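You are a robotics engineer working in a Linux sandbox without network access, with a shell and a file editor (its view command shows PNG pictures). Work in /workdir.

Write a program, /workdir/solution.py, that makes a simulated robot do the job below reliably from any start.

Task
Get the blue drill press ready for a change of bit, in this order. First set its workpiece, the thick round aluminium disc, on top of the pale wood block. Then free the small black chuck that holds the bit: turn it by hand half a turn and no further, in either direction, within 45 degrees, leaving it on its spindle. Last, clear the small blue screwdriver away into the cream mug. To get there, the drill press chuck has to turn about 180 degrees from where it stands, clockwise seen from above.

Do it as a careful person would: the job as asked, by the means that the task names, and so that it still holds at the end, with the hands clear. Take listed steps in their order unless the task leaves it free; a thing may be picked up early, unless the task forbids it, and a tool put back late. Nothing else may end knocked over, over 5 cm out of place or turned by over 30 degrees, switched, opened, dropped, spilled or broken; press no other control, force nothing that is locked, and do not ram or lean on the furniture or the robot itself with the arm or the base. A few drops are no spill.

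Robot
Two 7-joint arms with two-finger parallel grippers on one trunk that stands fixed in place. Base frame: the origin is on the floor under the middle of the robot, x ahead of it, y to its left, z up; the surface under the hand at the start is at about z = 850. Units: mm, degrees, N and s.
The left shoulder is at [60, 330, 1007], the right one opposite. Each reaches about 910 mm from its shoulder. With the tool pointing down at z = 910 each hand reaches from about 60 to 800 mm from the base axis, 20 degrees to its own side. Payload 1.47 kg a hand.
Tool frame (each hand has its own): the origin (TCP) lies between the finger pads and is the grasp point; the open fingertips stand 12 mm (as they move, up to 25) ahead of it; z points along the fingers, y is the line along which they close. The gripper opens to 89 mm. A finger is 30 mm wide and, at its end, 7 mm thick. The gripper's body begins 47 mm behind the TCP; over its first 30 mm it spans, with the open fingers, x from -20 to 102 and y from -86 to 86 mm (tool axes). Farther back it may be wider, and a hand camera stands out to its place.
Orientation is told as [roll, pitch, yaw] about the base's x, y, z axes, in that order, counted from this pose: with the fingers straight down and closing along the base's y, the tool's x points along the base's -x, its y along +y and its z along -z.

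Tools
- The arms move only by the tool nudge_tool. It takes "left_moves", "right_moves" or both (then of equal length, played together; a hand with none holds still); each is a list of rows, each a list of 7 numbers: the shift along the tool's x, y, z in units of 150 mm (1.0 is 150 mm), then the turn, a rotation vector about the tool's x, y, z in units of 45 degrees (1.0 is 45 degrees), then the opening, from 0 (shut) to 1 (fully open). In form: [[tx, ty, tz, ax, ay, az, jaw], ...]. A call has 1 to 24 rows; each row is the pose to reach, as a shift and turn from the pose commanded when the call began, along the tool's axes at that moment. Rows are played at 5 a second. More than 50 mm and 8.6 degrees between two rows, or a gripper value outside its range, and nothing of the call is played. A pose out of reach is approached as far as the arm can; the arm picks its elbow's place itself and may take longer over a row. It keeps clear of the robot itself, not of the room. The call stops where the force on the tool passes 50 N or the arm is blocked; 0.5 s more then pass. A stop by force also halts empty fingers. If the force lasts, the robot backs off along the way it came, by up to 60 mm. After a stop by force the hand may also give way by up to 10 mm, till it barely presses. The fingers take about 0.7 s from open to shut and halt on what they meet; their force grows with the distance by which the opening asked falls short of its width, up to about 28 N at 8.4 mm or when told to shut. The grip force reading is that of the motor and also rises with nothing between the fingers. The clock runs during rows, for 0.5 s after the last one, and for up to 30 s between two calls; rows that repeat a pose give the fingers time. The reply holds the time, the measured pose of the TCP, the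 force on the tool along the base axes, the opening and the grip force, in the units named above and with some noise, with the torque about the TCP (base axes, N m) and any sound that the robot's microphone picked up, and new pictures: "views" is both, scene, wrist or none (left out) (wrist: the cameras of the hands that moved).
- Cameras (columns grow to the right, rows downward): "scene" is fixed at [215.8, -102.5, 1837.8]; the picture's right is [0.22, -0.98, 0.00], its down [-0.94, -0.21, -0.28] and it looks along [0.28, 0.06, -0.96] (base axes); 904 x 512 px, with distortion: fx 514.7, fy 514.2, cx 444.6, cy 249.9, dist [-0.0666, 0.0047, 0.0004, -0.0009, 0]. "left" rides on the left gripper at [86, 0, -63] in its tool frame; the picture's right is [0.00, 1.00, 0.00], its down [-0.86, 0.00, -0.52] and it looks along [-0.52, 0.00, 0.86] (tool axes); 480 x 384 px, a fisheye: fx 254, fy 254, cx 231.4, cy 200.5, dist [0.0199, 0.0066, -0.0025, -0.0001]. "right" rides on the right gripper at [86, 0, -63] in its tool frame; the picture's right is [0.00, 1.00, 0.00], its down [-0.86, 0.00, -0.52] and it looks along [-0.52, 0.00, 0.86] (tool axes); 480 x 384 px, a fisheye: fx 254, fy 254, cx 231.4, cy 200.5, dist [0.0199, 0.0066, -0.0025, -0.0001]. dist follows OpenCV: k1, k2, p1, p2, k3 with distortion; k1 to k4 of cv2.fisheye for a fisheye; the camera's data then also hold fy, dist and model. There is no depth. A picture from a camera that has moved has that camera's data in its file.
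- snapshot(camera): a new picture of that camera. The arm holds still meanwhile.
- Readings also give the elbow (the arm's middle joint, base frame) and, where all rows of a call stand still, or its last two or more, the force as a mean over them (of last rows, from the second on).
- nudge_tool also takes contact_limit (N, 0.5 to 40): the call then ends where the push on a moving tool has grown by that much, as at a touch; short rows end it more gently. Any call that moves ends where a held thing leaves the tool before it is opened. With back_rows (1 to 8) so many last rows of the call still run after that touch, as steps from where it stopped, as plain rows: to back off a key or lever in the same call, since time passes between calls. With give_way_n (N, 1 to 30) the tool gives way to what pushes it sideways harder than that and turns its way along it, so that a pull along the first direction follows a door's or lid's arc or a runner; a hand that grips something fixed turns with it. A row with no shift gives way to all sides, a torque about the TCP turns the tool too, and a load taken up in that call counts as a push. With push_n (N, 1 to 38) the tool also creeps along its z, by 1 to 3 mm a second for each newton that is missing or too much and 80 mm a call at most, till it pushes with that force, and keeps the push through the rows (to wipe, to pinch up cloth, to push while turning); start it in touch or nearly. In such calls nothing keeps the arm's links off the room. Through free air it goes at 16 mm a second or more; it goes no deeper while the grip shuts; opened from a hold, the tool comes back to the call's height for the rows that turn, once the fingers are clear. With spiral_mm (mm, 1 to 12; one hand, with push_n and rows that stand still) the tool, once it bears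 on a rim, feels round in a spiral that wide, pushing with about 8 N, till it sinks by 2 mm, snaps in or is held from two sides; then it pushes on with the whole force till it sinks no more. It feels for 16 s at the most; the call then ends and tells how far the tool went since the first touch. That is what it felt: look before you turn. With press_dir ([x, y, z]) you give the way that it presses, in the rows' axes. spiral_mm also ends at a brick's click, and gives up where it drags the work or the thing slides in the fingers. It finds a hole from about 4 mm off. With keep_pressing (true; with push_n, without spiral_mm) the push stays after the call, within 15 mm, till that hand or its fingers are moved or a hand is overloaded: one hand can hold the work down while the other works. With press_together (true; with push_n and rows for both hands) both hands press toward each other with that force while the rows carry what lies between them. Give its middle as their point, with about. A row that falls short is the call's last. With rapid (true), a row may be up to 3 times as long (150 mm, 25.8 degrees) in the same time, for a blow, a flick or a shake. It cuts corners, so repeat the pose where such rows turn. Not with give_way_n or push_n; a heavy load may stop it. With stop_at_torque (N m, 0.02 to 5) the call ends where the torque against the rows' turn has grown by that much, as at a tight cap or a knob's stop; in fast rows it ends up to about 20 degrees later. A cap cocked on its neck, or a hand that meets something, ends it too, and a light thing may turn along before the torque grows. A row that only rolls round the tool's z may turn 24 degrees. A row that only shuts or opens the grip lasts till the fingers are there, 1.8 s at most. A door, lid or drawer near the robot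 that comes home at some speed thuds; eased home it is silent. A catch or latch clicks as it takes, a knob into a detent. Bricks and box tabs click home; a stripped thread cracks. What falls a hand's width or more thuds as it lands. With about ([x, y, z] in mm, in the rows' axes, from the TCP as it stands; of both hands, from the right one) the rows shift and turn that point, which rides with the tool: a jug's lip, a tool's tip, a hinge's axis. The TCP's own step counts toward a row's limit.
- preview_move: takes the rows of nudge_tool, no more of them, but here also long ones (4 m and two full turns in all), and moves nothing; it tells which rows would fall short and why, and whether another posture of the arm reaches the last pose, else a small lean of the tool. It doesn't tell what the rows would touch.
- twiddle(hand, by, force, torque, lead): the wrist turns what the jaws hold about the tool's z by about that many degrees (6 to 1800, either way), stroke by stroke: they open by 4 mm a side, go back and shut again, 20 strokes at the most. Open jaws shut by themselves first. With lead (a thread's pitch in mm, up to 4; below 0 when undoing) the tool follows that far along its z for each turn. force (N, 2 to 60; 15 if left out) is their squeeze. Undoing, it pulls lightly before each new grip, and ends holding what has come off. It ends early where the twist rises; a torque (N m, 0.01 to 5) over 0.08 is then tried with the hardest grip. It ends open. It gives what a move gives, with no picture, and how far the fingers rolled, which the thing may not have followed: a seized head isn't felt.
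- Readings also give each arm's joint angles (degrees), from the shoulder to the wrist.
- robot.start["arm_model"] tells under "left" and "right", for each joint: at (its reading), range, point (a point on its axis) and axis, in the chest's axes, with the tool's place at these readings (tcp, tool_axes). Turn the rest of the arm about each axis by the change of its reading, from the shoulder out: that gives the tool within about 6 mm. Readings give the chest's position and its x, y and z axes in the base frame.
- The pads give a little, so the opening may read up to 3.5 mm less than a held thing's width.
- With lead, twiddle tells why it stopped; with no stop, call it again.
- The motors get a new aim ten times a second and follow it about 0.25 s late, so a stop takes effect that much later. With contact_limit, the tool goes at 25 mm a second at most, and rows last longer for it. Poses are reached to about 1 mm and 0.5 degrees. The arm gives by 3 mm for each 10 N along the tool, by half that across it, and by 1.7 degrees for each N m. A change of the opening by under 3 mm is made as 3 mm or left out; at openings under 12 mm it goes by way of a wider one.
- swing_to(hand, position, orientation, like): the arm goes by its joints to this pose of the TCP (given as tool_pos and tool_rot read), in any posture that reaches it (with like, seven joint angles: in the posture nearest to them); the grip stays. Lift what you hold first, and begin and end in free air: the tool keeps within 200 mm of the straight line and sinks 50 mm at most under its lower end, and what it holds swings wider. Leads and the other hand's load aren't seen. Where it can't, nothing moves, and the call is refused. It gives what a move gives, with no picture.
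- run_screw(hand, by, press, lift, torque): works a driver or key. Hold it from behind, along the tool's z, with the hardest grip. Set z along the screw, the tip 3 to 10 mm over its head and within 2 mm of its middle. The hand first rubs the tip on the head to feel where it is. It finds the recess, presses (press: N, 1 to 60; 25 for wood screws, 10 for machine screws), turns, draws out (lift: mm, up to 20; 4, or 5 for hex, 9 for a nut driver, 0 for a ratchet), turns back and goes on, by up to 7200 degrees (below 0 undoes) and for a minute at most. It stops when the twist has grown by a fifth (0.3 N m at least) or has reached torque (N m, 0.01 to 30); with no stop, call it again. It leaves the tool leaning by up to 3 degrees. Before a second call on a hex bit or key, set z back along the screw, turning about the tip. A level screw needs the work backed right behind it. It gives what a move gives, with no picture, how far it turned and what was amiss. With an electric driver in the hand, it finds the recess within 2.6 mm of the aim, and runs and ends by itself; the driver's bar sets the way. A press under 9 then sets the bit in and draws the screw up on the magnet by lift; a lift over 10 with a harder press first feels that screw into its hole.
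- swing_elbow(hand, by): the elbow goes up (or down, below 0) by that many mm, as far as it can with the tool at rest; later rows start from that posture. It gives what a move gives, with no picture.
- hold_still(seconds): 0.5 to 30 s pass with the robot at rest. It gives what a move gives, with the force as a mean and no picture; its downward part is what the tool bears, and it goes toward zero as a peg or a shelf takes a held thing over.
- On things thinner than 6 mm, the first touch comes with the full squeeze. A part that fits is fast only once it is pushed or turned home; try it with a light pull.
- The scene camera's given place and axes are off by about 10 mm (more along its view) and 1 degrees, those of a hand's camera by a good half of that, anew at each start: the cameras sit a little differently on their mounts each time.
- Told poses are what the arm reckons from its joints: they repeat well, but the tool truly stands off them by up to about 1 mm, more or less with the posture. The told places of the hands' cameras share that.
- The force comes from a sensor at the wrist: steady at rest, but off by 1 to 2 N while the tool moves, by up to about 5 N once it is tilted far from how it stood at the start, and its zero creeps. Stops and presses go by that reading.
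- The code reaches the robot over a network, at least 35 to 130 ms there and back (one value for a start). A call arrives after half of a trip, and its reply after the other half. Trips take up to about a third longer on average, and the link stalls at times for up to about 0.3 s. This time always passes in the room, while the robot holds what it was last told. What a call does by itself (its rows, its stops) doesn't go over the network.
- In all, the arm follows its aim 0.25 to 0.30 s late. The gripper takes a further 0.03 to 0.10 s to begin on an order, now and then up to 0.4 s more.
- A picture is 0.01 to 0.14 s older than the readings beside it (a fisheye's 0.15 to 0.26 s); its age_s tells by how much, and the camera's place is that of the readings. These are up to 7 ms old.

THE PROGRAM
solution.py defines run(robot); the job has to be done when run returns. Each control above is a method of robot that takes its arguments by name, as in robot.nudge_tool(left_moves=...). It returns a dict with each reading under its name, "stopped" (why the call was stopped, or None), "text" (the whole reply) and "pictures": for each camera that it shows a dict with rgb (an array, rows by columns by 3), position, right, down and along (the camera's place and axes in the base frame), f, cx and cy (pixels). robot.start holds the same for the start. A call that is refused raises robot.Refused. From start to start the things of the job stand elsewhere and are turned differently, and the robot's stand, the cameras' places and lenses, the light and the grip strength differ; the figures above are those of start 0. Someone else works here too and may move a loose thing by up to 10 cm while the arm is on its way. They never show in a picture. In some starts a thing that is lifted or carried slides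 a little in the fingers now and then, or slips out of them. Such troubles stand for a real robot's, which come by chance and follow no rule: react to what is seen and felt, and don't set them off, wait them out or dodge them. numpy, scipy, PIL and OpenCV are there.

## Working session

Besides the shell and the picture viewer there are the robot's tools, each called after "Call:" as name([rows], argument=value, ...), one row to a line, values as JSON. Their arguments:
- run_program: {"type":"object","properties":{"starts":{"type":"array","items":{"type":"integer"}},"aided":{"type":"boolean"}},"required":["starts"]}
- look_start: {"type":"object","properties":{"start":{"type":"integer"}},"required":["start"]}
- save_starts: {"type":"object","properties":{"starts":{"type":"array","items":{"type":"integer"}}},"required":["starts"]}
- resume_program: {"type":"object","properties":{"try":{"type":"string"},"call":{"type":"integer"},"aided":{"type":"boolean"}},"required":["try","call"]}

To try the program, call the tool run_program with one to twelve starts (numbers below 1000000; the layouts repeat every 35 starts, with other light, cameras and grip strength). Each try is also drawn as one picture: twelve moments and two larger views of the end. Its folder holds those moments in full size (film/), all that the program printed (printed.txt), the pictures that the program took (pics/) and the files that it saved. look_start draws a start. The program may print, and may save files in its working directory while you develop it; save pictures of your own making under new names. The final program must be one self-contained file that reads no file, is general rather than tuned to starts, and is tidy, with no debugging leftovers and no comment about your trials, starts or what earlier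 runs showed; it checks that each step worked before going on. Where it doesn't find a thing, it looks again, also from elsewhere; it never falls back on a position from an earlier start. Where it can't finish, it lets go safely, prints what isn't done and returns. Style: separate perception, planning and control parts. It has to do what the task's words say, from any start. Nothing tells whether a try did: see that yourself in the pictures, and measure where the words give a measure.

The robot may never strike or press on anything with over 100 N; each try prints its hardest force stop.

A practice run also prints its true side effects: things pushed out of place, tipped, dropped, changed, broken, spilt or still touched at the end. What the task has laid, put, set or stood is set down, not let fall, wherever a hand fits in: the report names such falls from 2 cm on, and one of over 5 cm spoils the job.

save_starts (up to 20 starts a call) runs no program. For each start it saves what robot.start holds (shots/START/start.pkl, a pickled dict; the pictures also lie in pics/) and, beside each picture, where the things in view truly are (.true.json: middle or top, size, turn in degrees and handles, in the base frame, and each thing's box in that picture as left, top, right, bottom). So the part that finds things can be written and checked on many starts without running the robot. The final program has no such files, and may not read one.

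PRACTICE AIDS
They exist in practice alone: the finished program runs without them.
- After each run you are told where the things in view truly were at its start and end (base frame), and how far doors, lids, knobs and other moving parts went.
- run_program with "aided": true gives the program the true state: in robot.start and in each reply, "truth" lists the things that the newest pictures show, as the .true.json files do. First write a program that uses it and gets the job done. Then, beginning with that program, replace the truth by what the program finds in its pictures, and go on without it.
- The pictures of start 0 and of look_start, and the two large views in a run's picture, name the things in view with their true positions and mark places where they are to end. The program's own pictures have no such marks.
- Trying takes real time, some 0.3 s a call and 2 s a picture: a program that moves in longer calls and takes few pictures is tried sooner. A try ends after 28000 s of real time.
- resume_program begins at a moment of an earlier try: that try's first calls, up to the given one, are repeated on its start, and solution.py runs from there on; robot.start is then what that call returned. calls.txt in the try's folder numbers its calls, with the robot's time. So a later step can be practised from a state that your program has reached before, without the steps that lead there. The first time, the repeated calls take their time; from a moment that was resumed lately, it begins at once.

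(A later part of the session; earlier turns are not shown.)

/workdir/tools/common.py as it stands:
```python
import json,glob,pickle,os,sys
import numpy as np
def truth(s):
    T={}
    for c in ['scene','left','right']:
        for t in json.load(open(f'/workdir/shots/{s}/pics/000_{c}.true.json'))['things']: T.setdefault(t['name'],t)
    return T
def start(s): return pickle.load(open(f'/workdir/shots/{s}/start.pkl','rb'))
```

```bash
cd /workdir && cat src/30_robot_model.py src/60_control.py
```

```text
# ======================================================================================================================
# The robot's body
# ======================================================================================================================

FULL_OPENING = 88.8
FINGER_WIDTH = 30.0
SHOULDER_LEAN_BACK = 68.0
CAMERA_AT = np.array([86.0, 0.0, -63.0])
CAMERA_ALONG = unit(np.array([-0.515, 0.0, 0.857]))


def fingertip_ahead(opening):
    """How far the fingertips stand ahead of the TCP: they ride on links of 55 mm."""
    return np.sqrt(55.0 ** 2 - (opening / 2 - 8.9) ** 2) - 30.0


def finger_balls(opening):
    """Balls (x, y, z, radius) in the tool frame that fill the two pads and their backs."""
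    half, tip = opening / 2, fingertip_ahead(opening)
    balls = [(x, half + 3.5, tip - back, 3.5) for x in (-12, 0, 12) for back in (3, 13, 24, 35)]
    balls += [(x, half + 8, tip - back, 6) for x in (-7, 7) for back in (15, 28)]
    return np.array(balls + [(x, -y, z, r) for x, y, z, r in balls])


def palm_balls(opening):
    """Balls in the tool frame that fill the rest of the hand: links, body, camera, bracket and wrist flange."""
    half, tip, share = opening / 2, fingertip_ahead(opening), opening / FULL_OPENING
    root = np.array([half + 11, tip - 46])
    knuckle = np.array([49 + 29 * share, -46 - 24 * share])
    side = [(0, *root, 14), (0, *(root + knuckle) / 2, 10), (0, *knuckle, 10), (0, *(root + [20, -76]) / 2, 13),
            (0, 28, -74, 27), (0, 20, -105, 33), (0, 14, -135, 38), (-47, 8, -87, 14), (-47, 8, -108, 14)]
    side += [(x, y, -57, 10) for x in (-12, 15) for y in (14, 41)]
    middle = [(0, 0, -74, 27), (90, 0, -81, 22), (69, 0, -97, 9), (54, 0, -107, 9), (40, 0, -116, 9)]
    middle += [(0, 0, z, 41) for z in (-165, -195, -225, -255)]
    return np.array(side + [(x, -y, z, r) for x, y, z, r in side] + middle)


HAND_HULL = np.array([(0, 30, -10, 35), (0, -30, -10, 35), (0, 40, -70, 48), (0, -40, -70, 48), (90, 0, -81, 24),
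                      (-15, 0, -105, 52), (0, 0, -150, 45)], float)


class Arm:
    """Kinematics of one arm, for many postures at once, and balls that fill its links."""

    def __init__(self, start, hand):
        model, chest = start["arm_model"][hand], np.array(start["chest axes"], float).T
        to_base = frame(start["chest position"], Rotation.from_matrix(chest).as_matrix())
        self.hand = hand
        self.zero = np.array(model["at"], float)
        self.low, self.high = np.array(model["range"], float).T
        self.low[1] = max(self.low[1], -SHOULDER_LEAN_BACK)
        self.points = moved(to_base, np.array(model["point"], float))
        self.axes = unit(np.array(model["axis"], float) @ to_base[:3, :3].T)
        self.tool = to_base @ frame(model["tcp"], Rotation.from_matrix(np.array(model["tool_axes"]).T).as_matrix())
        self.crosses = np.array([np.cross(axis, np.eye(3)).T for axis in self.axes])
        self.link_of_ball, self.balls = self._fill_links()

    def _fill_links(self):
        shoulder, _, upper, elbow, wrist, _, flange = self.points
        along = self.axes[4] * np.sign(self.axes[4] @ (wrist - elbow))
        down, across = self.tool[:3, 2], self.axes[5]
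        head = flange + down * (down @ (wrist - flange))
        balls = [(1, shoulder + (upper - shoulder) * share, 68) for share in (0.3, 0.6, 0.9)]
        balls += [(3, elbow + self.axes[3] * side, 58) for side in (-30, 30)]
        balls += [(3, wrist - along * back, 52) for back in (340, 290, 240, 190)]
        bow = across if self.hand == "left" else -across
        balls += [(4, wrist - along * back + bow * side, 44) for back, side in ((145, 15), (100, 45), (50, 62), (0, 58))]
        balls += [(5, wrist + across * side, 40) for side in (-20, 20)] + [(5, (wrist + head) / 2, 48)]
        return np.array([link for link, _, _ in balls]), np.array([[*centre, r] for _, centre, r in balls])

    def links(self, joints):
        """How each link has moved from the model's posture: (postures, 7, 4, 4)."""
        angles = np.radians(np.atleast_2d(joints) - self.zero)[..., None, None]
        steps = np.tile(np.eye(4), (len(angles), 7, 1, 1))
        steps[..., :3, :3] += np.sin(angles) * self.crosses + (1 - np.cos(angles)) * (self.crosses @ self.crosses)
        steps[..., :3, 3] = self.points - (steps[..., :3, :3] @ self.points[..., None])[..., 0]
        for joint in range(1, 7):
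            steps[:, joint] = steps[:, joint - 1] @ steps[:, joint]
        return steps

    def poses(self, joints):
        return self.links(joints)[:, 6] @ self.tool

    def link_balls(self, joints):
        links = self.links(joints)[:, self.link_of_ball]
        centres = (links[..., :3, :3] @ self.balls[:, :3, None])[..., 0] + links[..., :3, 3]
        return centres, self.balls[:, 3]

    def all_balls(self, joints):
        """The links and a coarse hull of the hand."""
        centres, radii = self.link_balls(joints)
        hull = riding(self.poses(joints), HAND_HULL)
        return np.concatenate([centres, hull], axis=1), np.concatenate([radii, HAND_HULL[:, 3]])

    def _jacobian(self, joints):
        links = self.links(joints)
        poses = links[:, 6] @ self.tool
        axes = (links[..., :3, :3] @ self.axes[..., None])[..., 0]
        points = (links[..., :3, :3] @ self.points[..., None])[..., 0] + links[..., :3, 3]
        columns = np.concatenate([np.cross(axes, poses[:, None, :3, 3] - points), 200 * axes], axis=-1)
        return poses, columns.transpose(0, 2, 1)

    def solve(self, targets, joints, rounds):
        """Least joint motion from the given postures to the target poses; also tells which arrived."""
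        joints = np.array(joints, float)
        for remaining in range(rounds, -1, -1):
            poses, jacobian = self._jacobian(joints)
            spin = Rotation.from_matrix(targets[:, :3, :3] @ poses[:, :3, :3].transpose(0, 2, 1)).as_rotvec()
            error = np.concatenate([targets[:, :3, 3] - poses[:, :3, 3], 200 * spin], axis=-1)
            if not remaining or norm(error).max() < 0.3:
                return joints, norm(error) < 1.5
            back = jacobian.transpose(0, 2, 1)
            step = np.degrees(back @ np.linalg.solve(jacobian @ back + 50 * np.eye(6), error[..., None]))[..., 0]
            step *= np.minimum(1, 25 / (np.abs(step).max(axis=1, keepdims=True) + 1e-9))
            joints = np.clip(joints + step, self.low + 3, self.high - 3)

    def ease(self, joints):
        """How far the postures are from a stretched or folded one, in mm of tool motion per radian."""
        return np.linalg.svd(self._jacobian(joints)[1], compute_uv=False)[:, -1]

    def room(self, joints):
        """Degrees to the nearest joint limit."""
        return np.minimum(joints - self.low, self.high - joints).min(axis=-1)


# ======================================================================================================================
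# Control
# ======================================================================================================================

ROW_SHIFT, ROW_TURN, MAX_ROWS = 150.0, 45.0, 24


class PostureMissed(Trouble):
    def __init__(self, words, joints):
        super().__init__(words)
        self.joints = joints


class Body:
    """The robot's controls and its latest readings."""

    def __init__(self, robot):
        self.robot, self.readings = robot, dict(robot.start)
        self.arms = {hand: Arm(robot.start, hand) for hand in HANDS}
        self.jaws = {hand: min(1.0, self.opening(hand) / FULL_OPENING) for hand in HANDS}
        self.aims = {}
        self.at_rest = True

    def pose(self, hand):
        angles = self.readings[f"{hand}_tool_rot"]
        axes = Rotation.from_euler("xyz", angles, degrees=True).as_matrix() @ FINGERS_DOWN
        return frame(self.readings[f"{hand}_tool_pos"], axes)

    def aim(self, hand):
        """The pose last commanded, which rows count from; a load can hold the tool a little off it."""
        aim = self.aims.get(hand, self.pose(hand))
        distance, angle = gap_between(aim, self.pose(hand))
        return aim if distance < 10 and angle < 4 else self.pose(hand)

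    def joints(self, hand):
        return np.array(self.readings[f"{hand}_joint angles"], float)

    def opening(self, hand):
        return self.readings[f"{hand}_opening"]

    def force(self, hand):
        self.settle()
        return np.array(self.readings[f"{hand}_force"], float)

    def _call(self, control, **arguments):
        try:
            reply = getattr(self.robot, control)(**arguments)
        except self.robot.Refused as refusal:
            raise Trouble(f"{control} was refused: {refusal}") from refusal
        self.readings.update(reply)
        self.at_rest = control in ("hold_still", "snapshot")
        return reply

    def settle(self):
        if not self.at_rest:
            self._call("hold_still", seconds=0.5)

    def picture(self, camera):
        self.settle()
        return self._call("snapshot", camera=camera)["pictures"][camera]

    def set_jaw(self, hand, opening):
        """Opens or shuts the fingers, and tells the opening that they come to."""
        jaw = float(np.clip(opening / FULL_OPENING, 0, 1))
        if jaw != self.jaws[hand]:
            self.jaws[hand] = jaw
            self._call("nudge_tool", **{f"{hand}_moves": [[0, 0, 0, 0, 0, 0, jaw]] * 2})
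        return self.opening(hand)

    def glide(self, hand, poses, step=20.0, angle=6.0, touch=None, twist=None):
        """Takes the tool through poses along straight lines; tells why it stopped early, if it did."""
        remaining = sampled([self.aim(hand), *poses], step, angle)
        limits = {name: value for name, value in (("contact_limit", touch), ("stop_at_torque", twist)) if value}
        while remaining:
            batch, remaining = remaining[:MAX_ROWS], remaining[MAX_ROWS:]
            rows = [[*(pose[:3, 3] / ROW_SHIFT).tolist(), *(turn_vector(pose[:3, :3]) / ROW_TURN).tolist(), self.jaws[hand]]
                    for pose in inverse(self.aim(hand)) @ batch]
            stopped = self._call("nudge_tool", **{f"{hand}_moves": rows}, **limits)["stopped"]
            self.aims[hand] = self.pose(hand) if stopped else batch[-1]
            if stopped:
                return stopped
        return None

    def reach(self, hand, poses, **manner):
        """A glide that has to arrive."""
        stopped = self.glide(hand, poses, **manner)
        distance, angle = gap_between(self.pose(hand), poses[-1])
        if distance > 5 or angle > 4:
            raise Trouble(f"the {hand} hand fell {distance:.0f} mm and {angle:.0f} degrees short ({stopped})")

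    def swing(self, hand, postures):
        """Takes the arm through postures, in pieces short enough for it to keep to the straight joint motion."""
        arm = self.arms[hand]
        for before, after in zip(postures, postures[1:]):
            count = int(np.ceil(np.abs(after - before).max() / 45))
            for joints in np.linspace(before, after, count + 1)[1:]:
                pose = arm.poses(joints)[0]
                with warnings.catch_warnings(action="ignore"):
                    angles = Rotation.from_matrix(pose[:3, :3] @ FINGERS_DOWN).as_euler("xyz", degrees=True)
                try:
                    stopped = self._call("swing_to", hand=hand, position=pose[:3, 3].tolist(),
                                         orientation=angles.tolist(), like=joints.tolist())["stopped"]
                except Trouble as refusal:
                    stopped = refusal
                self.aims[hand] = self.pose(hand) if stopped else pose
                if stopped or norm(arm.all_balls(self.joints(hand))[0] - arm.all_balls(joints)[0]).max() > 40:
                    raise PostureMissed(f"the {hand} arm did not take a posture ({stopped})", joints)
```

```bash
cd /workdir && cat src/50_planning.py
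```

```text
# ======================================================================================================================
# Planning
# ======================================================================================================================

NO_LOAD = np.zeros((0, 4))
TRUNK = Thing("trunk", (
    Box((-220, -450, 600), (170, 450, 750)),
    Rod((60, 330, 750), (60, 330, 1040), 75),
    Rod((60, -330, 750), (60, -330, 1040), 75),
    Box((-260, -130, 750), (-20, 130, 1800)),
))


@dataclass
class Room:
    """What the arms must not touch: things, clutter and all below a floor."""
    things: list
    clutter: object = None
    floor: float = BENCH_Z

    def without(self, *names):
        return replace(self, things=[thing for thing in self.things if thing.name not in names])

    def distance(self, points, limit=100.0):
        result = points[..., 2] - self.floor
        for thing in self.things:
            result = np.minimum(result, thing.distance(points, limit))
        return np.minimum(result, self.clutter.distance(points)) if self.clutter else result

    def clearance(self, poses, balls):
        """For each tool pose, the least gap between the room and the balls that ride with the tool."""
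        if not len(balls):
            return np.full(len(poses), np.inf)
        return (self.distance(riding(poses, balls), 75.0) - balls[:, 3]).min(axis=1)


def riding(poses, balls):
    return balls[:, :3] @ poses[:, :3, :3].transpose(0, 2, 1) + poses[:, None, :3, 3]


def load_of(name, hold):
    """The balls of a carried thing in the tool frame; hold is its pose there."""
    return np.column_stack([moved(hold, FILLING[name][:, :3]), FILLING[name][:, 3]])


@dataclass
class Leg:
    """A straight-line motion of the tool through poses, with one opening and load."""
    poses: list
    opening: float
    load: np.ndarray = field(default_factory=lambda: NO_LOAD)


@dataclass
class Visit:
    """One way to do something: in from free air to where the fingers act, and out again."""
    way_in: Leg
    way_out: Leg
    cost: float = 0.0
    hold: np.ndarray = None
    kind: tuple = ()

    @property
    def entry(self):
        return self.way_in.poses[0]

    @property
    def spot(self):
        return self.way_in.poses[-1]

    def carried(self, motion):
        """The same visit after its object has made a motion."""
        way_in, way_out = (replace(leg, poses=[motion @ pose for pose in leg.poses]) for leg in (self.way_in, self.way_out))
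        return replace(self, way_in=way_in, way_out=way_out)


@dataclass
class Plan:
    hand: str
    visit: Visit
    first: np.ndarray
    last: np.ndarray
    cost: float


def backed(pose, by):
    return pose @ frame(-EZ * by)


def stay(pose, opening=FULL_OPENING, load=NO_LOAD, cost=0.0):
    leg = Leg([pose], opening, load)
    return Visit(leg, leg, cost)


def rest_visits(hand):
    side = 1 if hand == "left" else -1
    return [stay(frame((220, side * 600, 1200), leaning(heading, 0))) for heading in range(0, 360, 30)]


def look_visits(target, headings, tilts, distances):
    """Poses whose camera looks at a target; each list begins with the value that is liked best."""
    visits = []
    for (i, heading), (j, tilt), (k, distance) in itertools.product(*map(enumerate, (headings, tilts, distances))):
        axes = leaning(heading, tilt)
        visits.append(stay(frame(target - axes @ (CAMERA_AT + CAMERA_ALONG * distance), axes), cost=2.0 * (i + j + k)))
    return visits


def pinch(point, axes, width):
    """The tool pose that puts the lowest spot of the fingertips, closed to a width, at a point."""
    corner = np.array([-np.sign(round(axes[2, 0], 2)) * FINGER_WIDTH / 2, 0, fingertip_ahead(width)])
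    return frame(point - axes @ corner, axes)


def disc_picks(disc):
    """Grips across the disc, from above or leaning in under the spindle, with the camera low or high."""
    visits = []
    leans = ((0, 0), (25, 0), (45, 0), (50, 0), (55, 0), (45, 180), (70, 180), (76, 180))
    for heading, (tilt, spin) in itertools.product(range(-180, 180, 10), leans):
        spot = pinch(disc.position + EZ * 6, leaning(heading, tilt, spin), DISC_WIDTH)
        back = -turn(EZ * heading) @ EX * min(1, tilt)
        hold = inverse(spot) @ upright(disc.position, heading)
        way_in = Leg([shifted(spot, EZ * 70 + back * 110), shifted(backed(spot, 45), EZ * 5), spot], DISC_WIDTH + 26)
        way_out = Leg([spot, shifted(spot, EZ * 12 + back * 4), shifted(spot, EZ * 14 + back * 45),
                       shifted(spot, EZ * 45 + back * 100)], DISC_WIDTH, load_of(DISC.name, hold))
        visits.append(Visit(way_in, way_out, 0.0, hold, (tilt, spin)))
    return visits


def set_downs(name, hold, width, poses, cost=0.0):
    """Visits that lower a held thing straight down into any of these poses."""
    visits = []
    for pose in poses:
        spot = pose @ inverse(hold)
        back = backed(spot, 70)[:3, 3] - spot[:3, 3]
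        way_in = Leg([shifted(spot, back * (1, 1, 0) + EZ * 45), shifted(spot, EZ * 14), spot], width, load_of(name, hold))
        way_out = Leg([spot, shifted(backed(spot, 45), EZ * 5), shifted(backed(spot, 100), EZ * 40)], width + 24)
        visits.append(Visit(way_in, way_out, cost, hold))
    return visits


def disc_places(block, hold):
    visits = []
    for along in (0, -20, 20):
        point = moved(block.pose, np.array([along, 0, BLOCK_SIZE[2]]))
        poses = [upright(point, heading) for heading in range(-180, 180, 10)]
        visits += set_downs(DISC.name, hold, DISC_WIDTH, poses, abs(along) / 8)
    return visits


def chuck_grip(press, heading, tilt, spin):
    """The pads' upper edges cross the spindle just under the quill, where the chuck is widest."""
    axes = leaning(heading, tilt, spin)
    edge = np.array([np.sign(axes[2, 0]) * FINGER_WIDTH / 2, 0, fingertip_ahead(CHUCK_WIDTH) - 17])
    height = CHUCK_TOP - 6 - 5 / np.tan(np.radians(tilt))
    return frame(moved(press.pose, EZ * height) - axes @ edge, axes)


def swung(pose, pivot, angle):
    """A pose turned about the upright line through a pivot."""
    return upright(pivot, angle) @ shifted(pose, -pivot)


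def chuck_visits(press):
    """Strokes round the spindle, clockwise seen from above, by one of the chuck's flats or most of one."""
    visits = []
    leans = ((50, 0), (60, 0), (70, 0), (80, 0), (90, 180))
    for heading, (tilt, spin), stroke in itertools.product(range(20, -91, -5), leans, (CHUCK_FLAT, 21)):
        spot = chuck_grip(press, yaw_of(press.pose) + heading, tilt, spin)
        arc = [swung(spot, press.position, -angle) for angle in np.linspace(0, stroke, 6)]
        way_in = Leg([backed(spot, 120), backed(spot, 45), spot], CHUCK_WIDTH + 22)
        way_out = Leg(arc + [backed(arc[-1], 45), backed(arc[-1], 120)], CHUCK_WIDTH + 22)
        visits.append(Visit(way_in, way_out, (CHUCK_FLAT - stroke) / 3, kind=(stroke,)))
    return visits


def driver_picks(driver, cramped=False):
    """Grips near the handle's end, leaning towards the tip; where it is cramped, any grip that gets it out."""
    visits = []
    leans, spots = (0, 15, 30, 45), (-22, -12)
    if cramped:
        leans, spots = (-45, -30, -15, 0, 15, 30, 45, 60), (-22, -5, 10, 25)
    for lean, spin, along in itertools.product(leans, (0, 180), spots):
        point = moved(driver.pose, EX * (along + (6 if lean == 0 else 0))) - EZ * (HANDLE_WIDTH / 2 - 1.2)
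        spot = pinch(point, leaning(yaw_of(driver.pose), lean, spin), HANDLE_WIDTH)
        hold = inverse(spot) @ driver.pose
        for aside in [np.zeros(3)] + [turn(EZ * angle) @ EX * 90 for angle in range(0, 360, 45)]:
            way = [shifted(spot, EZ * 90 + aside), shifted(spot, EZ * 30 + aside * 0.7), shifted(spot, EZ * 20), spot]
            cost = abs(lean - 20) / 30 + norm(aside) / 150 + (along + 22) / 40
            visits.append(Visit(Leg(way, HANDLE_WIDTH + (12 if cramped else 18)),
                                Leg(way[::-1], HANDLE_WIDTH, load_of(DRIVER.name, hold)), cost, hold, (lean, spin, along)))
    return visits


def free_spots(room, press):
    """Poses on the open bench in front of the press where the screwdriver could lie, the roomiest first."""
    grid = itertools.product(range(-280, -120, 30), range(-120, 260, 30), range(0, 360, 30))
    poses = np.array([press.pose @ upright((x, y, HANDLE_WIDTH / 2), yaw) for x, y, yaw in grid])
    space = replace(room, floor=0.0).clearance(poses, FILLING[DRIVER.name])
    on_bench = riding(inverse(press.pose) @ poses, FILLING[DRIVER.name])[..., 0].min(axis=1) > -300
    return [poses[i] for i in np.argsort(-space, kind="stable") if space[i] > 25 and on_bench[i]]


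def driver_places(mug, hold):
    """The screwdriver goes tip first to the mug's floor, upright or slanting a little."""
    visits = []
    for heading, slant, off in itertools.product(range(-180, 180, 15), (-10, 0, 10, 20), (0, -8, 8)):
        ahead = turn(EZ * heading) @ EX
        axes = turn(EZ * heading) @ turn(EY * (90 + slant)) @ turn(EX * 180)
        tip = mug.position + EZ * MUG_FLOOR + ahead * (off - slant * 0.8)
        spot = frame(tip - axes @ DRIVER_TIP, axes) @ inverse(hold)
        above = shifted(spot, mug.position + EZ * (MUG_HEIGHT + 15) - tip)
        way_in = Leg([shifted(above, EZ * 5 - ahead * 70), above, shifted(spot, EZ * 14), spot],
                     HANDLE_WIDTH, load_of(DRIVER.name, hold))
        way_out = Leg([spot, backed(spot, 40), shifted(backed(spot, 90), EZ * 50)], HANDLE_WIDTH + 20)
        visits.append(Visit(way_in, way_out, abs(slant - 5) / 20 + abs(off) / 16, hold))
    return visits


class Planner:
    """Chooses among visits and postures, and finds ways between postures."""

    def __init__(self, arms, joints_of):
        self.arms, self.joints_of = arms, joints_of
        self.shunned = {hand: [] for hand in HANDS}
        self.random = np.random.default_rng(0)

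    def plans(self, room, visits, hands=HANDS, spare=0.0, keep=200):
        """All plans that do one of the visits without touching the room, the best first."""
        rated = [(self.hand_cost(room, visit, spare), visit) for visit in visits]
        rated = [pair for pair in rated if np.isfinite(pair[0])]
        plans = []
        for hand in hands:
            shoulder = self.arms[hand].points[0]
            within = [pair for pair in rated if norm(backed(pair[1].spot, 247)[:3, 3] - shoulder) < 730]
            plans += self._postures(room, hand, sorted(within, key=lambda pair: pair[0])[:keep], spare)
        return sorted(plans, key=lambda plan: plan.cost)

    @staticmethod
    def _track(leg):
        return np.array(leg.poses[:1] + sampled(leg.poses, 20, 10))

    def hand_cost(self, room, visit, spare):
        """What a visit costs the hand alone; infinite where it would touch the room."""
        cost = visit.cost
        for leg, free_end in ((visit.way_in, 0), (visit.way_out, -1)):
            track = self._track(leg)
            palm = room.clearance(track, palm_balls(leg.opening)) - spare
            if palm.min() < 4:
                return np.inf
            tips = room.clearance(track, np.concatenate([finger_balls(leg.opening), leg.load])) - spare
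            if tips.min() < -0.5 or min(tips[free_end], palm[free_end]) < 12:
                return np.inf
            cost += 20 / min(palm.min(), 30)
        return cost

    def _seeds(self, hand, entries):
        """Postures to start the search from: the present one, and elbow and wrist on either side."""
        arm = self.arms[hand]
        towards = entries[:, :2, 3] - arm.points[0, :2]
        azimuth = np.degrees(np.arctan2(towards[:, 1], towards[:, 0])) * arm.axes[0, 2]
        seeds = [np.tile(self.joints_of(hand), (len(entries), 1))]
        for swivel, (roll, bend) in itertools.product((-40, 0, 40), ((0, 70), (-90, 30), (90, 30), (-150, -40), (150, -40))):
            seed = np.tile([0.0, 10, swivel, 90, roll, bend, 0], (len(entries), 1))
            seed[:, 0] = azimuth - swivel
            miss = arm.poses(seed)[:, :3, :3].transpose(0, 2, 1) @ entries[:, :3, :3]
            sense = np.sign(arm.axes[6] @ arm.tool[:3, 2])
            seed[:, 6] = sense * np.degrees(np.arctan2(miss[:, 1, 0] - miss[:, 0, 1], miss[:, 0, 0] + miss[:, 1, 1]))
            seeds.append(seed)
        return np.stack(seeds, axis=1)

    def _postures(self, room, hand, rated, spare, from_here=False):
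        """Follows each visit with the arm as its own controller would, from several postures or the present one."""
        if not rated:
            return []
        arm = self.arms[hand]
        tracks = [np.concatenate([self._track(visit.way_in), self._track(visit.way_out)]) for _, visit in rated]
        length = max(map(len, tracks))
        tracks = np.array([track[np.minimum(np.arange(length), len(track) - 1)] for track in tracks])
        seeds = self._seeds(hand, tracks[:, 0])[:, :1 if from_here else None]
        which = np.repeat(np.arange(len(rated)), seeds.shape[1])
        first = joints = seeds.reshape(-1, 7)
        strain = np.zeros(len(which))
        for step in range(length):
            before = joints
            joints, good = arm.solve(tracks[which, step], joints, 4 if step else 25)
            if step:
                good &= np.abs(joints - before).max(axis=1) < 25
            else:
                first = joints
            limits, ease = arm.room(joints), arm.ease(joints)
            good &= (limits > 8) & (ease > 18)
            strain = np.maximum(strain, 15 / np.minimum(limits, 30) + 60 / np.clip(ease, 1, 80))
            if step % 3 == 0 or step == length - 1:
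                gap = self._arm_clearance(room, hand, joints) - spare
                good &= gap > 10
                strain = np.maximum(strain, 40 / np.clip(gap, 1, 100))
            which, first, joints, strain = which[good], first[good], joints[good], strain[good]
            if not len(which):
                return []
        here = self.joints_of(hand)
        return [Plan(hand, rated[index][1], start, end, rated[index][0] + extra + travel(here, start) / 2)
                for index, start, end, extra in zip(which, first, joints, strain)]

    def _arm_clearance(self, room, hand, joints, other_too=False):
        """The least gap between the arm's links and the room, and between the arm and the robot itself."""
        arm = self.arms[hand]
        centres, radii = arm.link_balls(joints)
        gap = (room.distance(centres) - radii).min(axis=1)
        lower, upper = arm.link_of_ball > 1, arm.link_of_ball <= 3
        gap = np.minimum(gap, (TRUNK.distance(centres[:, lower], 150) - radii[lower]).min(axis=1))
        palm = riding(arm.poses(joints), HAND_HULL)
        gap = np.minimum(gap, (TRUNK.distance(palm, 150) - HAND_HULL[:, 3]).min(axis=1))
        gap = np.minimum(gap, gap_of_balls(palm, HAND_HULL[:, 3], centres[:, upper], radii[upper]))
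        for posture in self.shunned[hand]:
            gap[np.abs(joints - posture).max(axis=1) < 10] = 0
        if other_too:
            other = self.arms[other_hand(hand)]
            others, other_radii = other.all_balls(self.joints_of(other.hand))
            gap = np.minimum(gap, gap_of_balls(*arm.all_balls(joints), others, other_radii) - 15)
        return gap

    def route(self, room, hand, start, goal, opening, load=NO_LOAD):
        """Postures from start to goal with clear straight joint motions between them, or None."""
        arm = self.arms[hand]
        balls = np.concatenate([finger_balls(opening)[::3], palm_balls(opening), load])
        ends = arm.poses(np.array([start, goal]))[:, :3, 3]

        def gaps(joints):
            poses = arm.poses(joints)
            gap = np.minimum(room.clearance(poses, balls), self._arm_clearance(room, hand, joints, True))
            if len(load):
                gap[distance_from_line(poses[:, :3, 3], *ends) > 170] = 0
            return gap

        end_gaps = gaps(np.array([start, goal]))
        if end_gaps[1] < 5:
            return None

        def clear(joints):
            away = np.abs(joints[:, None] - [start, goal]).max(axis=2)
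            return gaps(joints) > np.minimum(30, (end_gaps - 3 + 0.5 * np.maximum(away - 6, 0)).min(axis=1))

        for scatter in (15, 30, 50):
            nodes = start + self.random.random((250, 1)) * (goal - start) + self.random.normal(0, scatter, (250, 7))
            nodes = nodes[(arm.room(nodes) > 10) & (arm.ease(nodes) > 30)]
            nodes = np.concatenate([[start, goal], nodes[clear(nodes)] if len(nodes) else nodes])
            path = shortest_clear_path(nodes, travel(nodes[:, None], nodes[None]) + 0.1, clear, 2.5)
            if path is not None:
                return path
        return None

    def carry(self, room, hand, start, visit, inland):
        """Tool poses that take the load to a visit's entry low over the bench and turn it no more than needed, or None.

        The way keeps between its ends and an inland point, so that what slips falls softly and stays on the bench."""
        leg, spin = visit.way_in, turn_vector(visit.entry[:3, :3] @ start[:3, :3].T)
        balls = np.concatenate([finger_balls(leg.opening)[::3], palm_balls(leg.opening)])
        ends = np.array([[*start[:3, 3], 0], [*visit.entry[:3, 3], 2 * norm(spin)]])
        over_things = replace(room, floor=room.floor + BLOCK_SIZE[2] - 12)

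        def poses(nodes):
            result = np.tile(start, (len(nodes), 1, 1))
            result[:, :3, :3], result[:, :3, 3] = turn(nodes[:, 3:] / 2 * unit(spin)) @ start[:3, :3], nodes[:, :3]
            return result

        def gaps(nodes):
            return np.minimum(over_things.clearance(poses(nodes), balls), room.clearance(poses(nodes), leg.load) + 8)

        end_gaps = gaps(ends)

        def clear(nodes):
            return gaps(nodes) > np.minimum(22, (end_gaps - 2 + 0.1 * norm(nodes[:, None] - ends)).min(axis=1))

        corners = np.array([*ends, [*inland[:2], ends[:, 2].max() + 60, 0]])
        nodes = self.random.uniform(corners.min(axis=0), corners.max(axis=0), (300, 4))
        nodes[::2, 2] = ends[:, 2].min() + self.random.uniform(0, 30, 150)
        nodes = np.concatenate([ends, nodes[clear(nodes)]])
        height = np.maximum(riding(poses(nodes), leg.load)[..., 2].mean(axis=1) - room.floor, 50)
        path = shortest_clear_path(nodes, (norm(nodes[:, None] - nodes) + 20) * (height[:, None] + height), clear, 10)
        if path is None:
            return None
        way = list(poses(path))
        whole = replace(visit, way_in=replace(leg, poses=way + leg.poses[1:]))
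        return way[1:] if self._postures(room, hand, [(0, whole)], 0, from_here=True) else None


def travel(a, b):
    return norm((a - b) * (1, 1, 1, 1, 0.7, 0.7, 0.5)) / 50


def other_hand(hand):
    return HANDS[1 - HANDS.index(hand)]


def gap_of_balls(centres, radii, others, other_radii):
    return (norm(centres[:, :, None] - others[:, None]) - radii[:, None] - other_radii).min(axis=(1, 2))


def distance_from_line(points, a, b):
    share = np.clip((points - a) @ (b - a) / ((b - a) @ (b - a) + 1e-9), 0, 1)
    return norm(points - a - share[:, None] * (b - a))


def shortest_clear_path(nodes, lengths, clear, step):
    """From node 0 to node 1; a link is checked only once the shortest path needs it."""
    checked = set()
    for _ in range(250):
        previous = dijkstra(lengths, indices=0, return_predecessors=True)[1]
        if previous[1] < 0:
            return None
        path = [1]
        while path[0] != 0:
            path.insert(0, previous[path[0]])
        for a, b in zip(path, path[1:]):
            count = int(np.abs(nodes[a] - nodes[b]).max() / step) + 2
            if (a, b) not in checked and not clear(np.linspace(nodes[a], nodes[b], count)).all():
                lengths[a, b] = lengths[b, a] = np.inf
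                break
            checked.add((a, b))
        else:
            return nodes[path]
    return None
```

```bash
cd /workdir && cat src/70_job.py dev/aided.py dev/log.py dev/lib.py dev/build.sh
```

```text
# ======================================================================================================================
# The job
# ======================================================================================================================

HALF_TURN = 180.0
WIDTHS = {DISC.name: DISC_WIDTH, DRIVER.name: HANDLE_WIDTH}


@dataclass
class Held:
    hand: str
    name: str
    hold: np.ndarray


class Job:
    def __init__(self, robot):
        self.body = Body(robot)
        self.scene = Scene(self.body)
        self.planner = Planner(self.body.arms, self.body.joints)
        self.held = None
        self.parked = set()
        self.way_back = {}
        self.turned, self.chuck_left_at = 0.0, None

    def run(self):
        steps = [("find the things", self.survey),
                 ("set the disc on the block", self.move_disc),
                 ("turn the chuck half a turn", self.turn_chuck),
                 ("put the screwdriver into the mug", self.stow_driver)]
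        while steps and self.persist(steps[0][1]):
            steps.pop(0)
        self.persist(self.finish)
        print("Not done: " + "; ".join(words for words, _ in steps) if steps else "Done.")

    def persist(self, step, tries=8):
        """Repeats a step from free air until it has worked."""
        for _ in range(tries):
            try:
                self.back_out()
                step()
                return True
            except Trouble as trouble:
                print(f"{step.__name__}: {trouble}")
        return False

    # ---- Getting about ----

    def room(self, *left_out):
        return self.scene.room().without(*left_out, *([self.held.name] if self.held else []))

    def load(self, hand):
        return load_of(self.held.name, self.held.hold) if self.held and self.held.hand == hand else NO_LOAD

    def travel(self, plans, room=None):
        """Takes the arm to the entry of the best plan that it can get to."""
        for plan in plans[:12]:
            hand = plan.hand
            if not len(self.load(hand)):
                self.body.set_jaw(hand, plan.visit.way_in.opening)
            route = self.planner.route(room or self.room(), hand, self.body.joints(hand), plan.first,
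                                       self.body.opening(hand), self.load(hand))
            if route is not None:
                self.parked.discard(hand)
                try:
                    self.body.swing(hand, route)
                except PostureMissed as miss:
                    self.check_grip()
                    self.planner.shunned[hand].append(miss.joints)
                    raise
                return plan
        raise Trouble("no clear way")

    def park(self, hand, room=None):
        if hand not in self.parked:
            self.travel(self.planner.plans(room or self.room(), rest_visits(hand), [hand]), room)
            self.parked.add(hand)

    def enter(self, plans):
        """Clears the other arm away and goes to a plan's entry."""
        if not plans:
            raise Trouble("no way to reach it")
        self.park(other_hand(plans[0].hand))
        return self.travel([plan for plan in plans if plan.hand == plans[0].hand])

    def carry(self, visits):
        """Takes what is held to a visit's entry, gently along straight lines if the arm can."""
        hand, room = self.held.hand, self.room()
        plans = self.planner.plans(room, visits, [hand])
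        inland = moved(self.scene.press.pose, -EX * 250)
        for plan in list({id(plan.visit): plan for plan in plans}.values())[:25]:
            way = self.planner.carry(room, hand, self.body.aim(hand), plan.visit, inland)
            if way:
                self.body.reach(hand, way, step=14, angle=4)
                return plan
        print("swing carry")
        return self.enter(plans)

    def approach(self, plan, name, left_out, stages):
        """Follows the way in, looking anew before each stage and going along with small changes of the thing's place."""
        hand, visit, planned_for = plan.hand, plan.visit, self.scene.things[name]
        for stage in range(1, stages + 1):
            if stage < 3:
                self.scene.look([hand], name, self.held)
                motion = self.scene.things[name].pose @ inverse(planned_for.pose)
                visit = plan.visit.carried(motion)
                distance, angle = gap_between(visit.spot, plan.visit.spot)
                if distance > 15 or angle > 12 or not np.isfinite(self.planner.hand_cost(self.room(*left_out), visit, -1.5)):
                    raise Trouble(f"the {name} or something near it has moved")
            self.way_back[hand] = visit.way_in.poses[:stage][::-1]
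            near = stage == len(visit.way_in.poses) - 1
            self.body.reach(hand, [visit.way_in.poses[stage]], step=5 if near else 15, touch=8 if near or self.held else None)
        return visit

    def leave(self, hand, visit):
        self.way_back[hand] = visit.way_out.poses[1:]
        self.body.reach(hand, visit.way_out.poses[1:], step=12)
        del self.way_back[hand]

    def back_out(self):
        """Returns the hands to free air after a trouble."""
        self.check_grip(complain=False)
        for hand in list(self.way_back):
            self.body.glide(hand, self.way_back.pop(hand), step=12, touch=25)

    def check_grip(self, complain=True):
        if self.held and self.body.opening(self.held.hand) < WIDTHS[self.held.name] * 0.35:
            name, self.held = self.held.name, None
            self.scene.things.pop(name, None)
            if complain:
                raise Trouble(f"the {name} slipped out")

    # ---- Looking ----

    def survey(self):
        self.scene.first_look()
        room = self.scene.unknown_room()
        for hand in HANDS[::-1]:
            self.park(other_hand(hand), room)
            for target, headings, tilts in survey_targets(hand):
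                visits = look_visits(moved(self.scene.press.pose, target), headings, tilts, (400, 440, 480, 540))
                self.travel(self.planner.plans(room, visits, [hand], spare=15), room)
                self.scene.add_views([hand])
        self.scene.take_stock()

    def find(self, *names):
        for name in names:
            if name not in self.scene.things:
                self.scene.look(["scene"], name, self.held)

    # ---- Picking and placing ----

    def choose(self, name, picks, places):
        """The pick plans whose hold also allows a placing, the cheapest pair first."""
        room, pairs = self.room(name), {}
        plans = self.planner.plans(room, picks)
        for plan in plans:
            key = (plan.hand, plan.visit.kind)
            if key not in pairs and sum(map(np.isfinite, pairs.values())) < 5:
                after = self.planner.plans(room, places(plan.visit.hold), [plan.hand])
                pairs[key] = min((place.cost + (travel(plan.last, place.first) - travel(self.body.joints(plan.hand), place.first)) / 2
                                  for place in after), default=np.inf)
        plans = [replace(plan, cost=plan.cost + pairs.get((plan.hand, plan.visit.kind), np.inf)) for plan in plans]
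        return sorted((plan for plan in plans if np.isfinite(plan.cost)), key=lambda plan: plan.cost)

    def pick(self, name, plans):
        plan = self.enter(plans)
        hand = plan.hand
        visit = self.approach(plan, name, [name], len(plan.visit.way_in.poses) - 1)
        width = self.body.set_jaw(hand, 0)
        if not -5 < width - WIDTHS[name] < 3:
            self.body.set_jaw(hand, visit.way_in.opening)
            raise Trouble(f"the fingers closed to {width:.0f} mm at the {name}")
        self.held = Held(hand, name, inverse(self.body.pose(hand)) @ visit.spot @ visit.hold)
        self.leave(hand, visit)
        self.check_grip()

    def place(self, target, visits):
        hand, name = self.held.hand, self.held.name
        plan = self.carry(visits)
        self.check_grip()
        visit = self.approach(plan, target, [], len(plan.visit.way_in.poses) - 2)
        self.scene.look([hand], target, self.held)
        self.check_grip()
        self.way_back[hand] = visit.way_in.poses[:-1][::-1]
        if not self.body.glide(hand, [shifted(visit.spot, -EZ * 10)], step=1.5, touch=4):
            raise Trouble(f"the {name} found no support")
        self.check_grip()
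        self.scene.things[name] = SHAPES[name].at(self.body.pose(hand) @ self.held.hold)
        visit = visit.carried(frame(self.body.pose(hand)[:3, 3] - visit.spot[:3, 3]))
        self.body.set_jaw(hand, visit.way_out.opening)
        self.held = None
        self.leave(hand, visit)
        return hand

    # ---- The steps ----

    def move_disc(self):
        self.find(BLOCK.name, *([] if self.held else [DISC.name]))

        def places(hold):
            return disc_places(self.scene.things[BLOCK.name], hold)

        if not self.held:
            self.pick(DISC.name, self.choose(DISC.name, disc_picks(self.scene.things[DISC.name]), places))
        hand = self.place(BLOCK.name, places(self.held.hold))
        self.scene.look([hand, "scene"], DISC.name, None)

    def turn_chuck(self):
        plan = self.enter(self.planner.plans(self.room(), chuck_visits(self.scene.press)))
        hand, (stroke,) = plan.hand, plan.visit.kind
        visit = self.approach(plan, PRESS.name, [], 2)
        pivot, grip = self.scene.press.position, visit.spot
        while self.turned < HALF_TURN - CHUCK_FLAT / 2:
            self.body.reach(hand, [grip])
            try:
                self.stroke(hand, [swung(grip, pivot, -angle) for angle in np.linspace(0, stroke, 7)[1:]])
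            finally:
                self.body.set_jaw(hand, visit.way_in.opening)
                self.way_back[hand] = [backed(self.body.aim(hand), by) for by in (45, 120)]
        self.back_out()

    def stroke(self, hand, arc):
        """Grips the chuck and turns it along an arc. The pads square it to its nearest flat, which is counted too."""
        width = self.body.set_jaw(hand, 0)
        if abs(width - CHUCK_WIDTH) > 6:
            raise Trouble(f"the fingers closed to {width:.0f} mm at the chuck")
        gripped_at = closing_yaw(self.body.pose(hand))
        if self.chuck_left_at is not None:
            self.turned += wrapped(self.chuck_left_at - gripped_at, CHUCK_FLAT)
        stopped = self.body.glide(hand, arc, twist=1.2)
        self.chuck_left_at = closing_yaw(self.body.pose(hand))
        self.turned += wrapped(gripped_at - self.chuck_left_at)
        if stopped or abs(self.body.opening(hand) - width) > 4:
            raise Trouble(f"the chuck did not follow ({stopped})")

    def stow_driver(self):
        self.find(MUG.name, *([] if self.held else [DRIVER.name]))

        def places(hold):
            return driver_places(self.scene.things[MUG.name], hold)

        if not self.held:
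            plans = self.choose(DRIVER.name, driver_picks(self.scene.things[DRIVER.name]), places)
            if not plans:
                self.pick(DRIVER.name, self.planner.plans(self.room(DRIVER.name), driver_picks(self.scene.things[DRIVER.name], True)))
                self.lay_driver_down(places)
                plans = self.choose(DRIVER.name, driver_picks(self.scene.things[DRIVER.name]), places)
            self.pick(DRIVER.name, plans)
        hand = self.place(MUG.name, places(self.held.hold))
        self.scene.look([hand, "scene"], MUG.name, None)

    def lay_driver_down(self, places):
        """Lays the screwdriver where a hand can take it with a grip that suits the mug."""
        hand, hold = self.held.hand, self.held.hold
        visits = set_downs(DRIVER.name, hold, HANDLE_WIDTH, free_spots(self.room(), self.scene.press)[:400])
        tried = []
        for plan in self.planner.plans(self.room(), visits, [hand]):
            lying = plan.visit.spot @ hold
            if len(tried) < 12 and all(np.greater(gap_between(lying, pose), (80, 40)).any() for pose in tried):
                tried.append(lying)
                if self.choose(DRIVER.name, driver_picks(DRIVER.at(lying)), places):
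                    self.place(PRESS.name, [plan.visit])
                    return
        raise Trouble("no free spot to change the grip")

    def finish(self):
        for hand in HANDS:
            self.park(hand)
        self.scene.add_views(["scene"])


def survey_targets(hand):
    """What a hand's camera looks at to begin with: points in the press's frame, headings and tilts."""
    if hand == "right":
        return [(np.array([-170.0, -50, 0]), (20, 35, 5, 50, -10), (0, 10)),
                (np.array([-50.0, 0, 70]), (45, 30, 60), (25, 15, 35)),
                (np.array([-50.0, 20, 70]), (-15, -25, -5), (30, 20, 40))]
    return [(np.array([-150.0, 220, 0]), (-20, -35, -5, -50, 10), (0, 10)),
            (np.array([-50.0, 60, 70]), (-45, -30, -60), (25, 15, 35)),
            (np.array([-30.0, 230, 70]), (15, 25, 5), (25, 15, 35))]


def run(robot):
    Job(robot).run()

def _true(T):
    T={t['name']:t for t in T}; o={}
    def u(t): a=np.radians(t['yaw']); return np.array([np.cos(a),np.sin(a),0])
    def foot(t): return np.array([*t['centre'][:2],t['centre'][2]-t['size'][2]/2])
    if 'drill press chuck' in T: o[PRESS.name]=PRESS.at(upright([*T['drill press chuck']['centre'][:2],850]))
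    if t:=T.get('aluminium paperweight'): o['disc']=DISC.at(upright(np.array(t['centre'])-[0,0,12]))
    if t:=T.get('wood block'): o['block']=BLOCK.at(upright([*t['centre'][:2],850],t['yaw']))
    if t:=T.get('mug'): o['mug']=MUG.at(upright(np.array([*t['centre'][:2],850])-19*u(t),t['yaw']))
    if t:=T.get('trimmer screwdriver'): o['screwdriver']=DRIVER.at(upright(np.array(t['centre'])-25.5*u(t)-[0,0,.5],t['yaw']))
    return o
class Scene:
    def __init__(s,body): s.body=body; s.things={}
    @property
    def press(s): return s.things[PRESS.name]
    def _up(s):
        for k,v in _true(s.body.readings['truth']).items():
            if k in s.things and norm(v.position-s.things[k].position)>6 and v.position[2]<890 and not(_JOB[0].held and _JOB[0].held.name==k): print('  moved',k,(v.position-s.things[k].position).round(),len(_LOG))
            s.things[k]=v
    def first_look(s):
        s._up()
        if PRESS.name not in s.things: s.things[PRESS.name]=PRESS.at(upright([760,-80,850])); print('no press')
    def add_views(s,cams):
        for c in cams: s.body.picture(c); s._up()
    def take_stock(s): _JOB[0].park('left',s.unknown_room()); s.add_views(['scene'])
    def look(s,cams,name,held):
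        s.add_views(list(dict.fromkeys(cams+['scene'])))
        if name not in s.things: raise Trouble('not seen '+name)
    def unknown_room(s):
        p=s.press
        return Room([p,UNSEEN.at(p.pose),BACKDROP.at(p.pose)])
    def room(s):
        p=s.press
        stand=Thing('stand',(Box((70,245,0),(220,400,110)),Rod((0,330,80),(0,330,280),22),Box((0,320,230),(150,340,260))),p.pose)
        return Room(list(s.things.values())+[stand,BACKDROP.at(p.pose)])

# ---------------- development only ----------------
import pickle as _pickle
_LOG=[]
_call0=Body._call
def _call(self,control,**a):
    import sys
    r=_call0(self,control,**a)
    f=sys._getframe(1); st=[]
    while f and len(st)<8: st.append(f.f_code.co_name); f=f.f_back
    pics={k:{**{x:y for x,y in v.items() if x!='rgb'},'png':cv2.imencode('.png',v['rgb'])[1]} for k,v in (r.get('pictures') or {}).items()} if control=='snapshot' else {}
    _LOG.append(dict(control=control,args=a,stack=st,pics=pics,held=_JOB[0].held and (_JOB[0].held.hand,_JOB[0].held.name,_JOB[0].held.hold.copy()),things={k:v.pose.copy() for k,v in _JOB[0].scene.things.items()},r={k:v for k,v in self.readings.items() if k not in('pictures','arm_model')}))
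    if r.get('stopped') and 'place' not in st[:3]: print('  stop',len(_LOG),st[1:3],r['stopped'][:90])
    return r
Body._call=_call
_JOB=[]
def run(robot):
    job=Job(robot); _JOB.append(job)
    try: job.run()
    finally: _pickle.dump(dict(start=dict(robot.start),log=_LOG),open('log.pkl','wb'))
import sys,glob,types; sys.path[:0]=['/workdir/tools']
from common import *
def source(upto='99'): return ''.join(open(f).read() for f in sorted(glob.glob('/workdir/src/*.py')) if os.path.basename(f)[:2]<=upto)
def load(upto='99'):
    m=types.ModuleType('sol'); sys.modules['sol']=m; open('/tmp/sol_%d.py'%os.getpid(),'w').write(source(upto)); exec(compile(source(upto),'/tmp/sol_%d.py'%os.getpid(),'exec'),m.__dict__); return m
def true_things(S,T):
    if isinstance(T,list): T={t['name']:t for t in T}
    o={}
    def u(t): a=np.radians(t['yaw']); return np.array([np.cos(a),np.sin(a),0])
    def foot(t): return np.array([*t['centre'][:2],t['centre'][2]-t['size'][2]/2])
    if 'drill press chuck' in T: o[S.PRESS.name]=S.PRESS.at(S.upright([*T['drill press chuck']['centre'][:2],850]))
    if t:=T.get('aluminium paperweight'): o['disc']=S.DISC.at(S.upright(foot(t)))
    if t:=T.get('wood block'): o['block']=S.BLOCK.at(S.upright(foot(t)+[0,0,.5],t['yaw']))
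    if t:=T.get('mug'): o['mug']=S.MUG.at(S.upright(foot(t)-19*u(t)+[0,0,.5],t['yaw']))
    if t:=T.get('trimmer screwdriver'): o['screwdriver']=S.DRIVER.at(S.upright(np.array(t['centre'])-25.5*u(t)-[0,0,.5],t['yaw']))
    return o
cd /workdir
case $1 in
 aided) cat src/[1235]*.py src/[67]*.py dev/aided.py dev/log.py > solution.py;;
 log) cat src/*.py dev/log.py > solution.py;;
 final) cat src/*.py > solution.py;;
esac
python3 -m py_compile solution.py && wc -l solution.py
```

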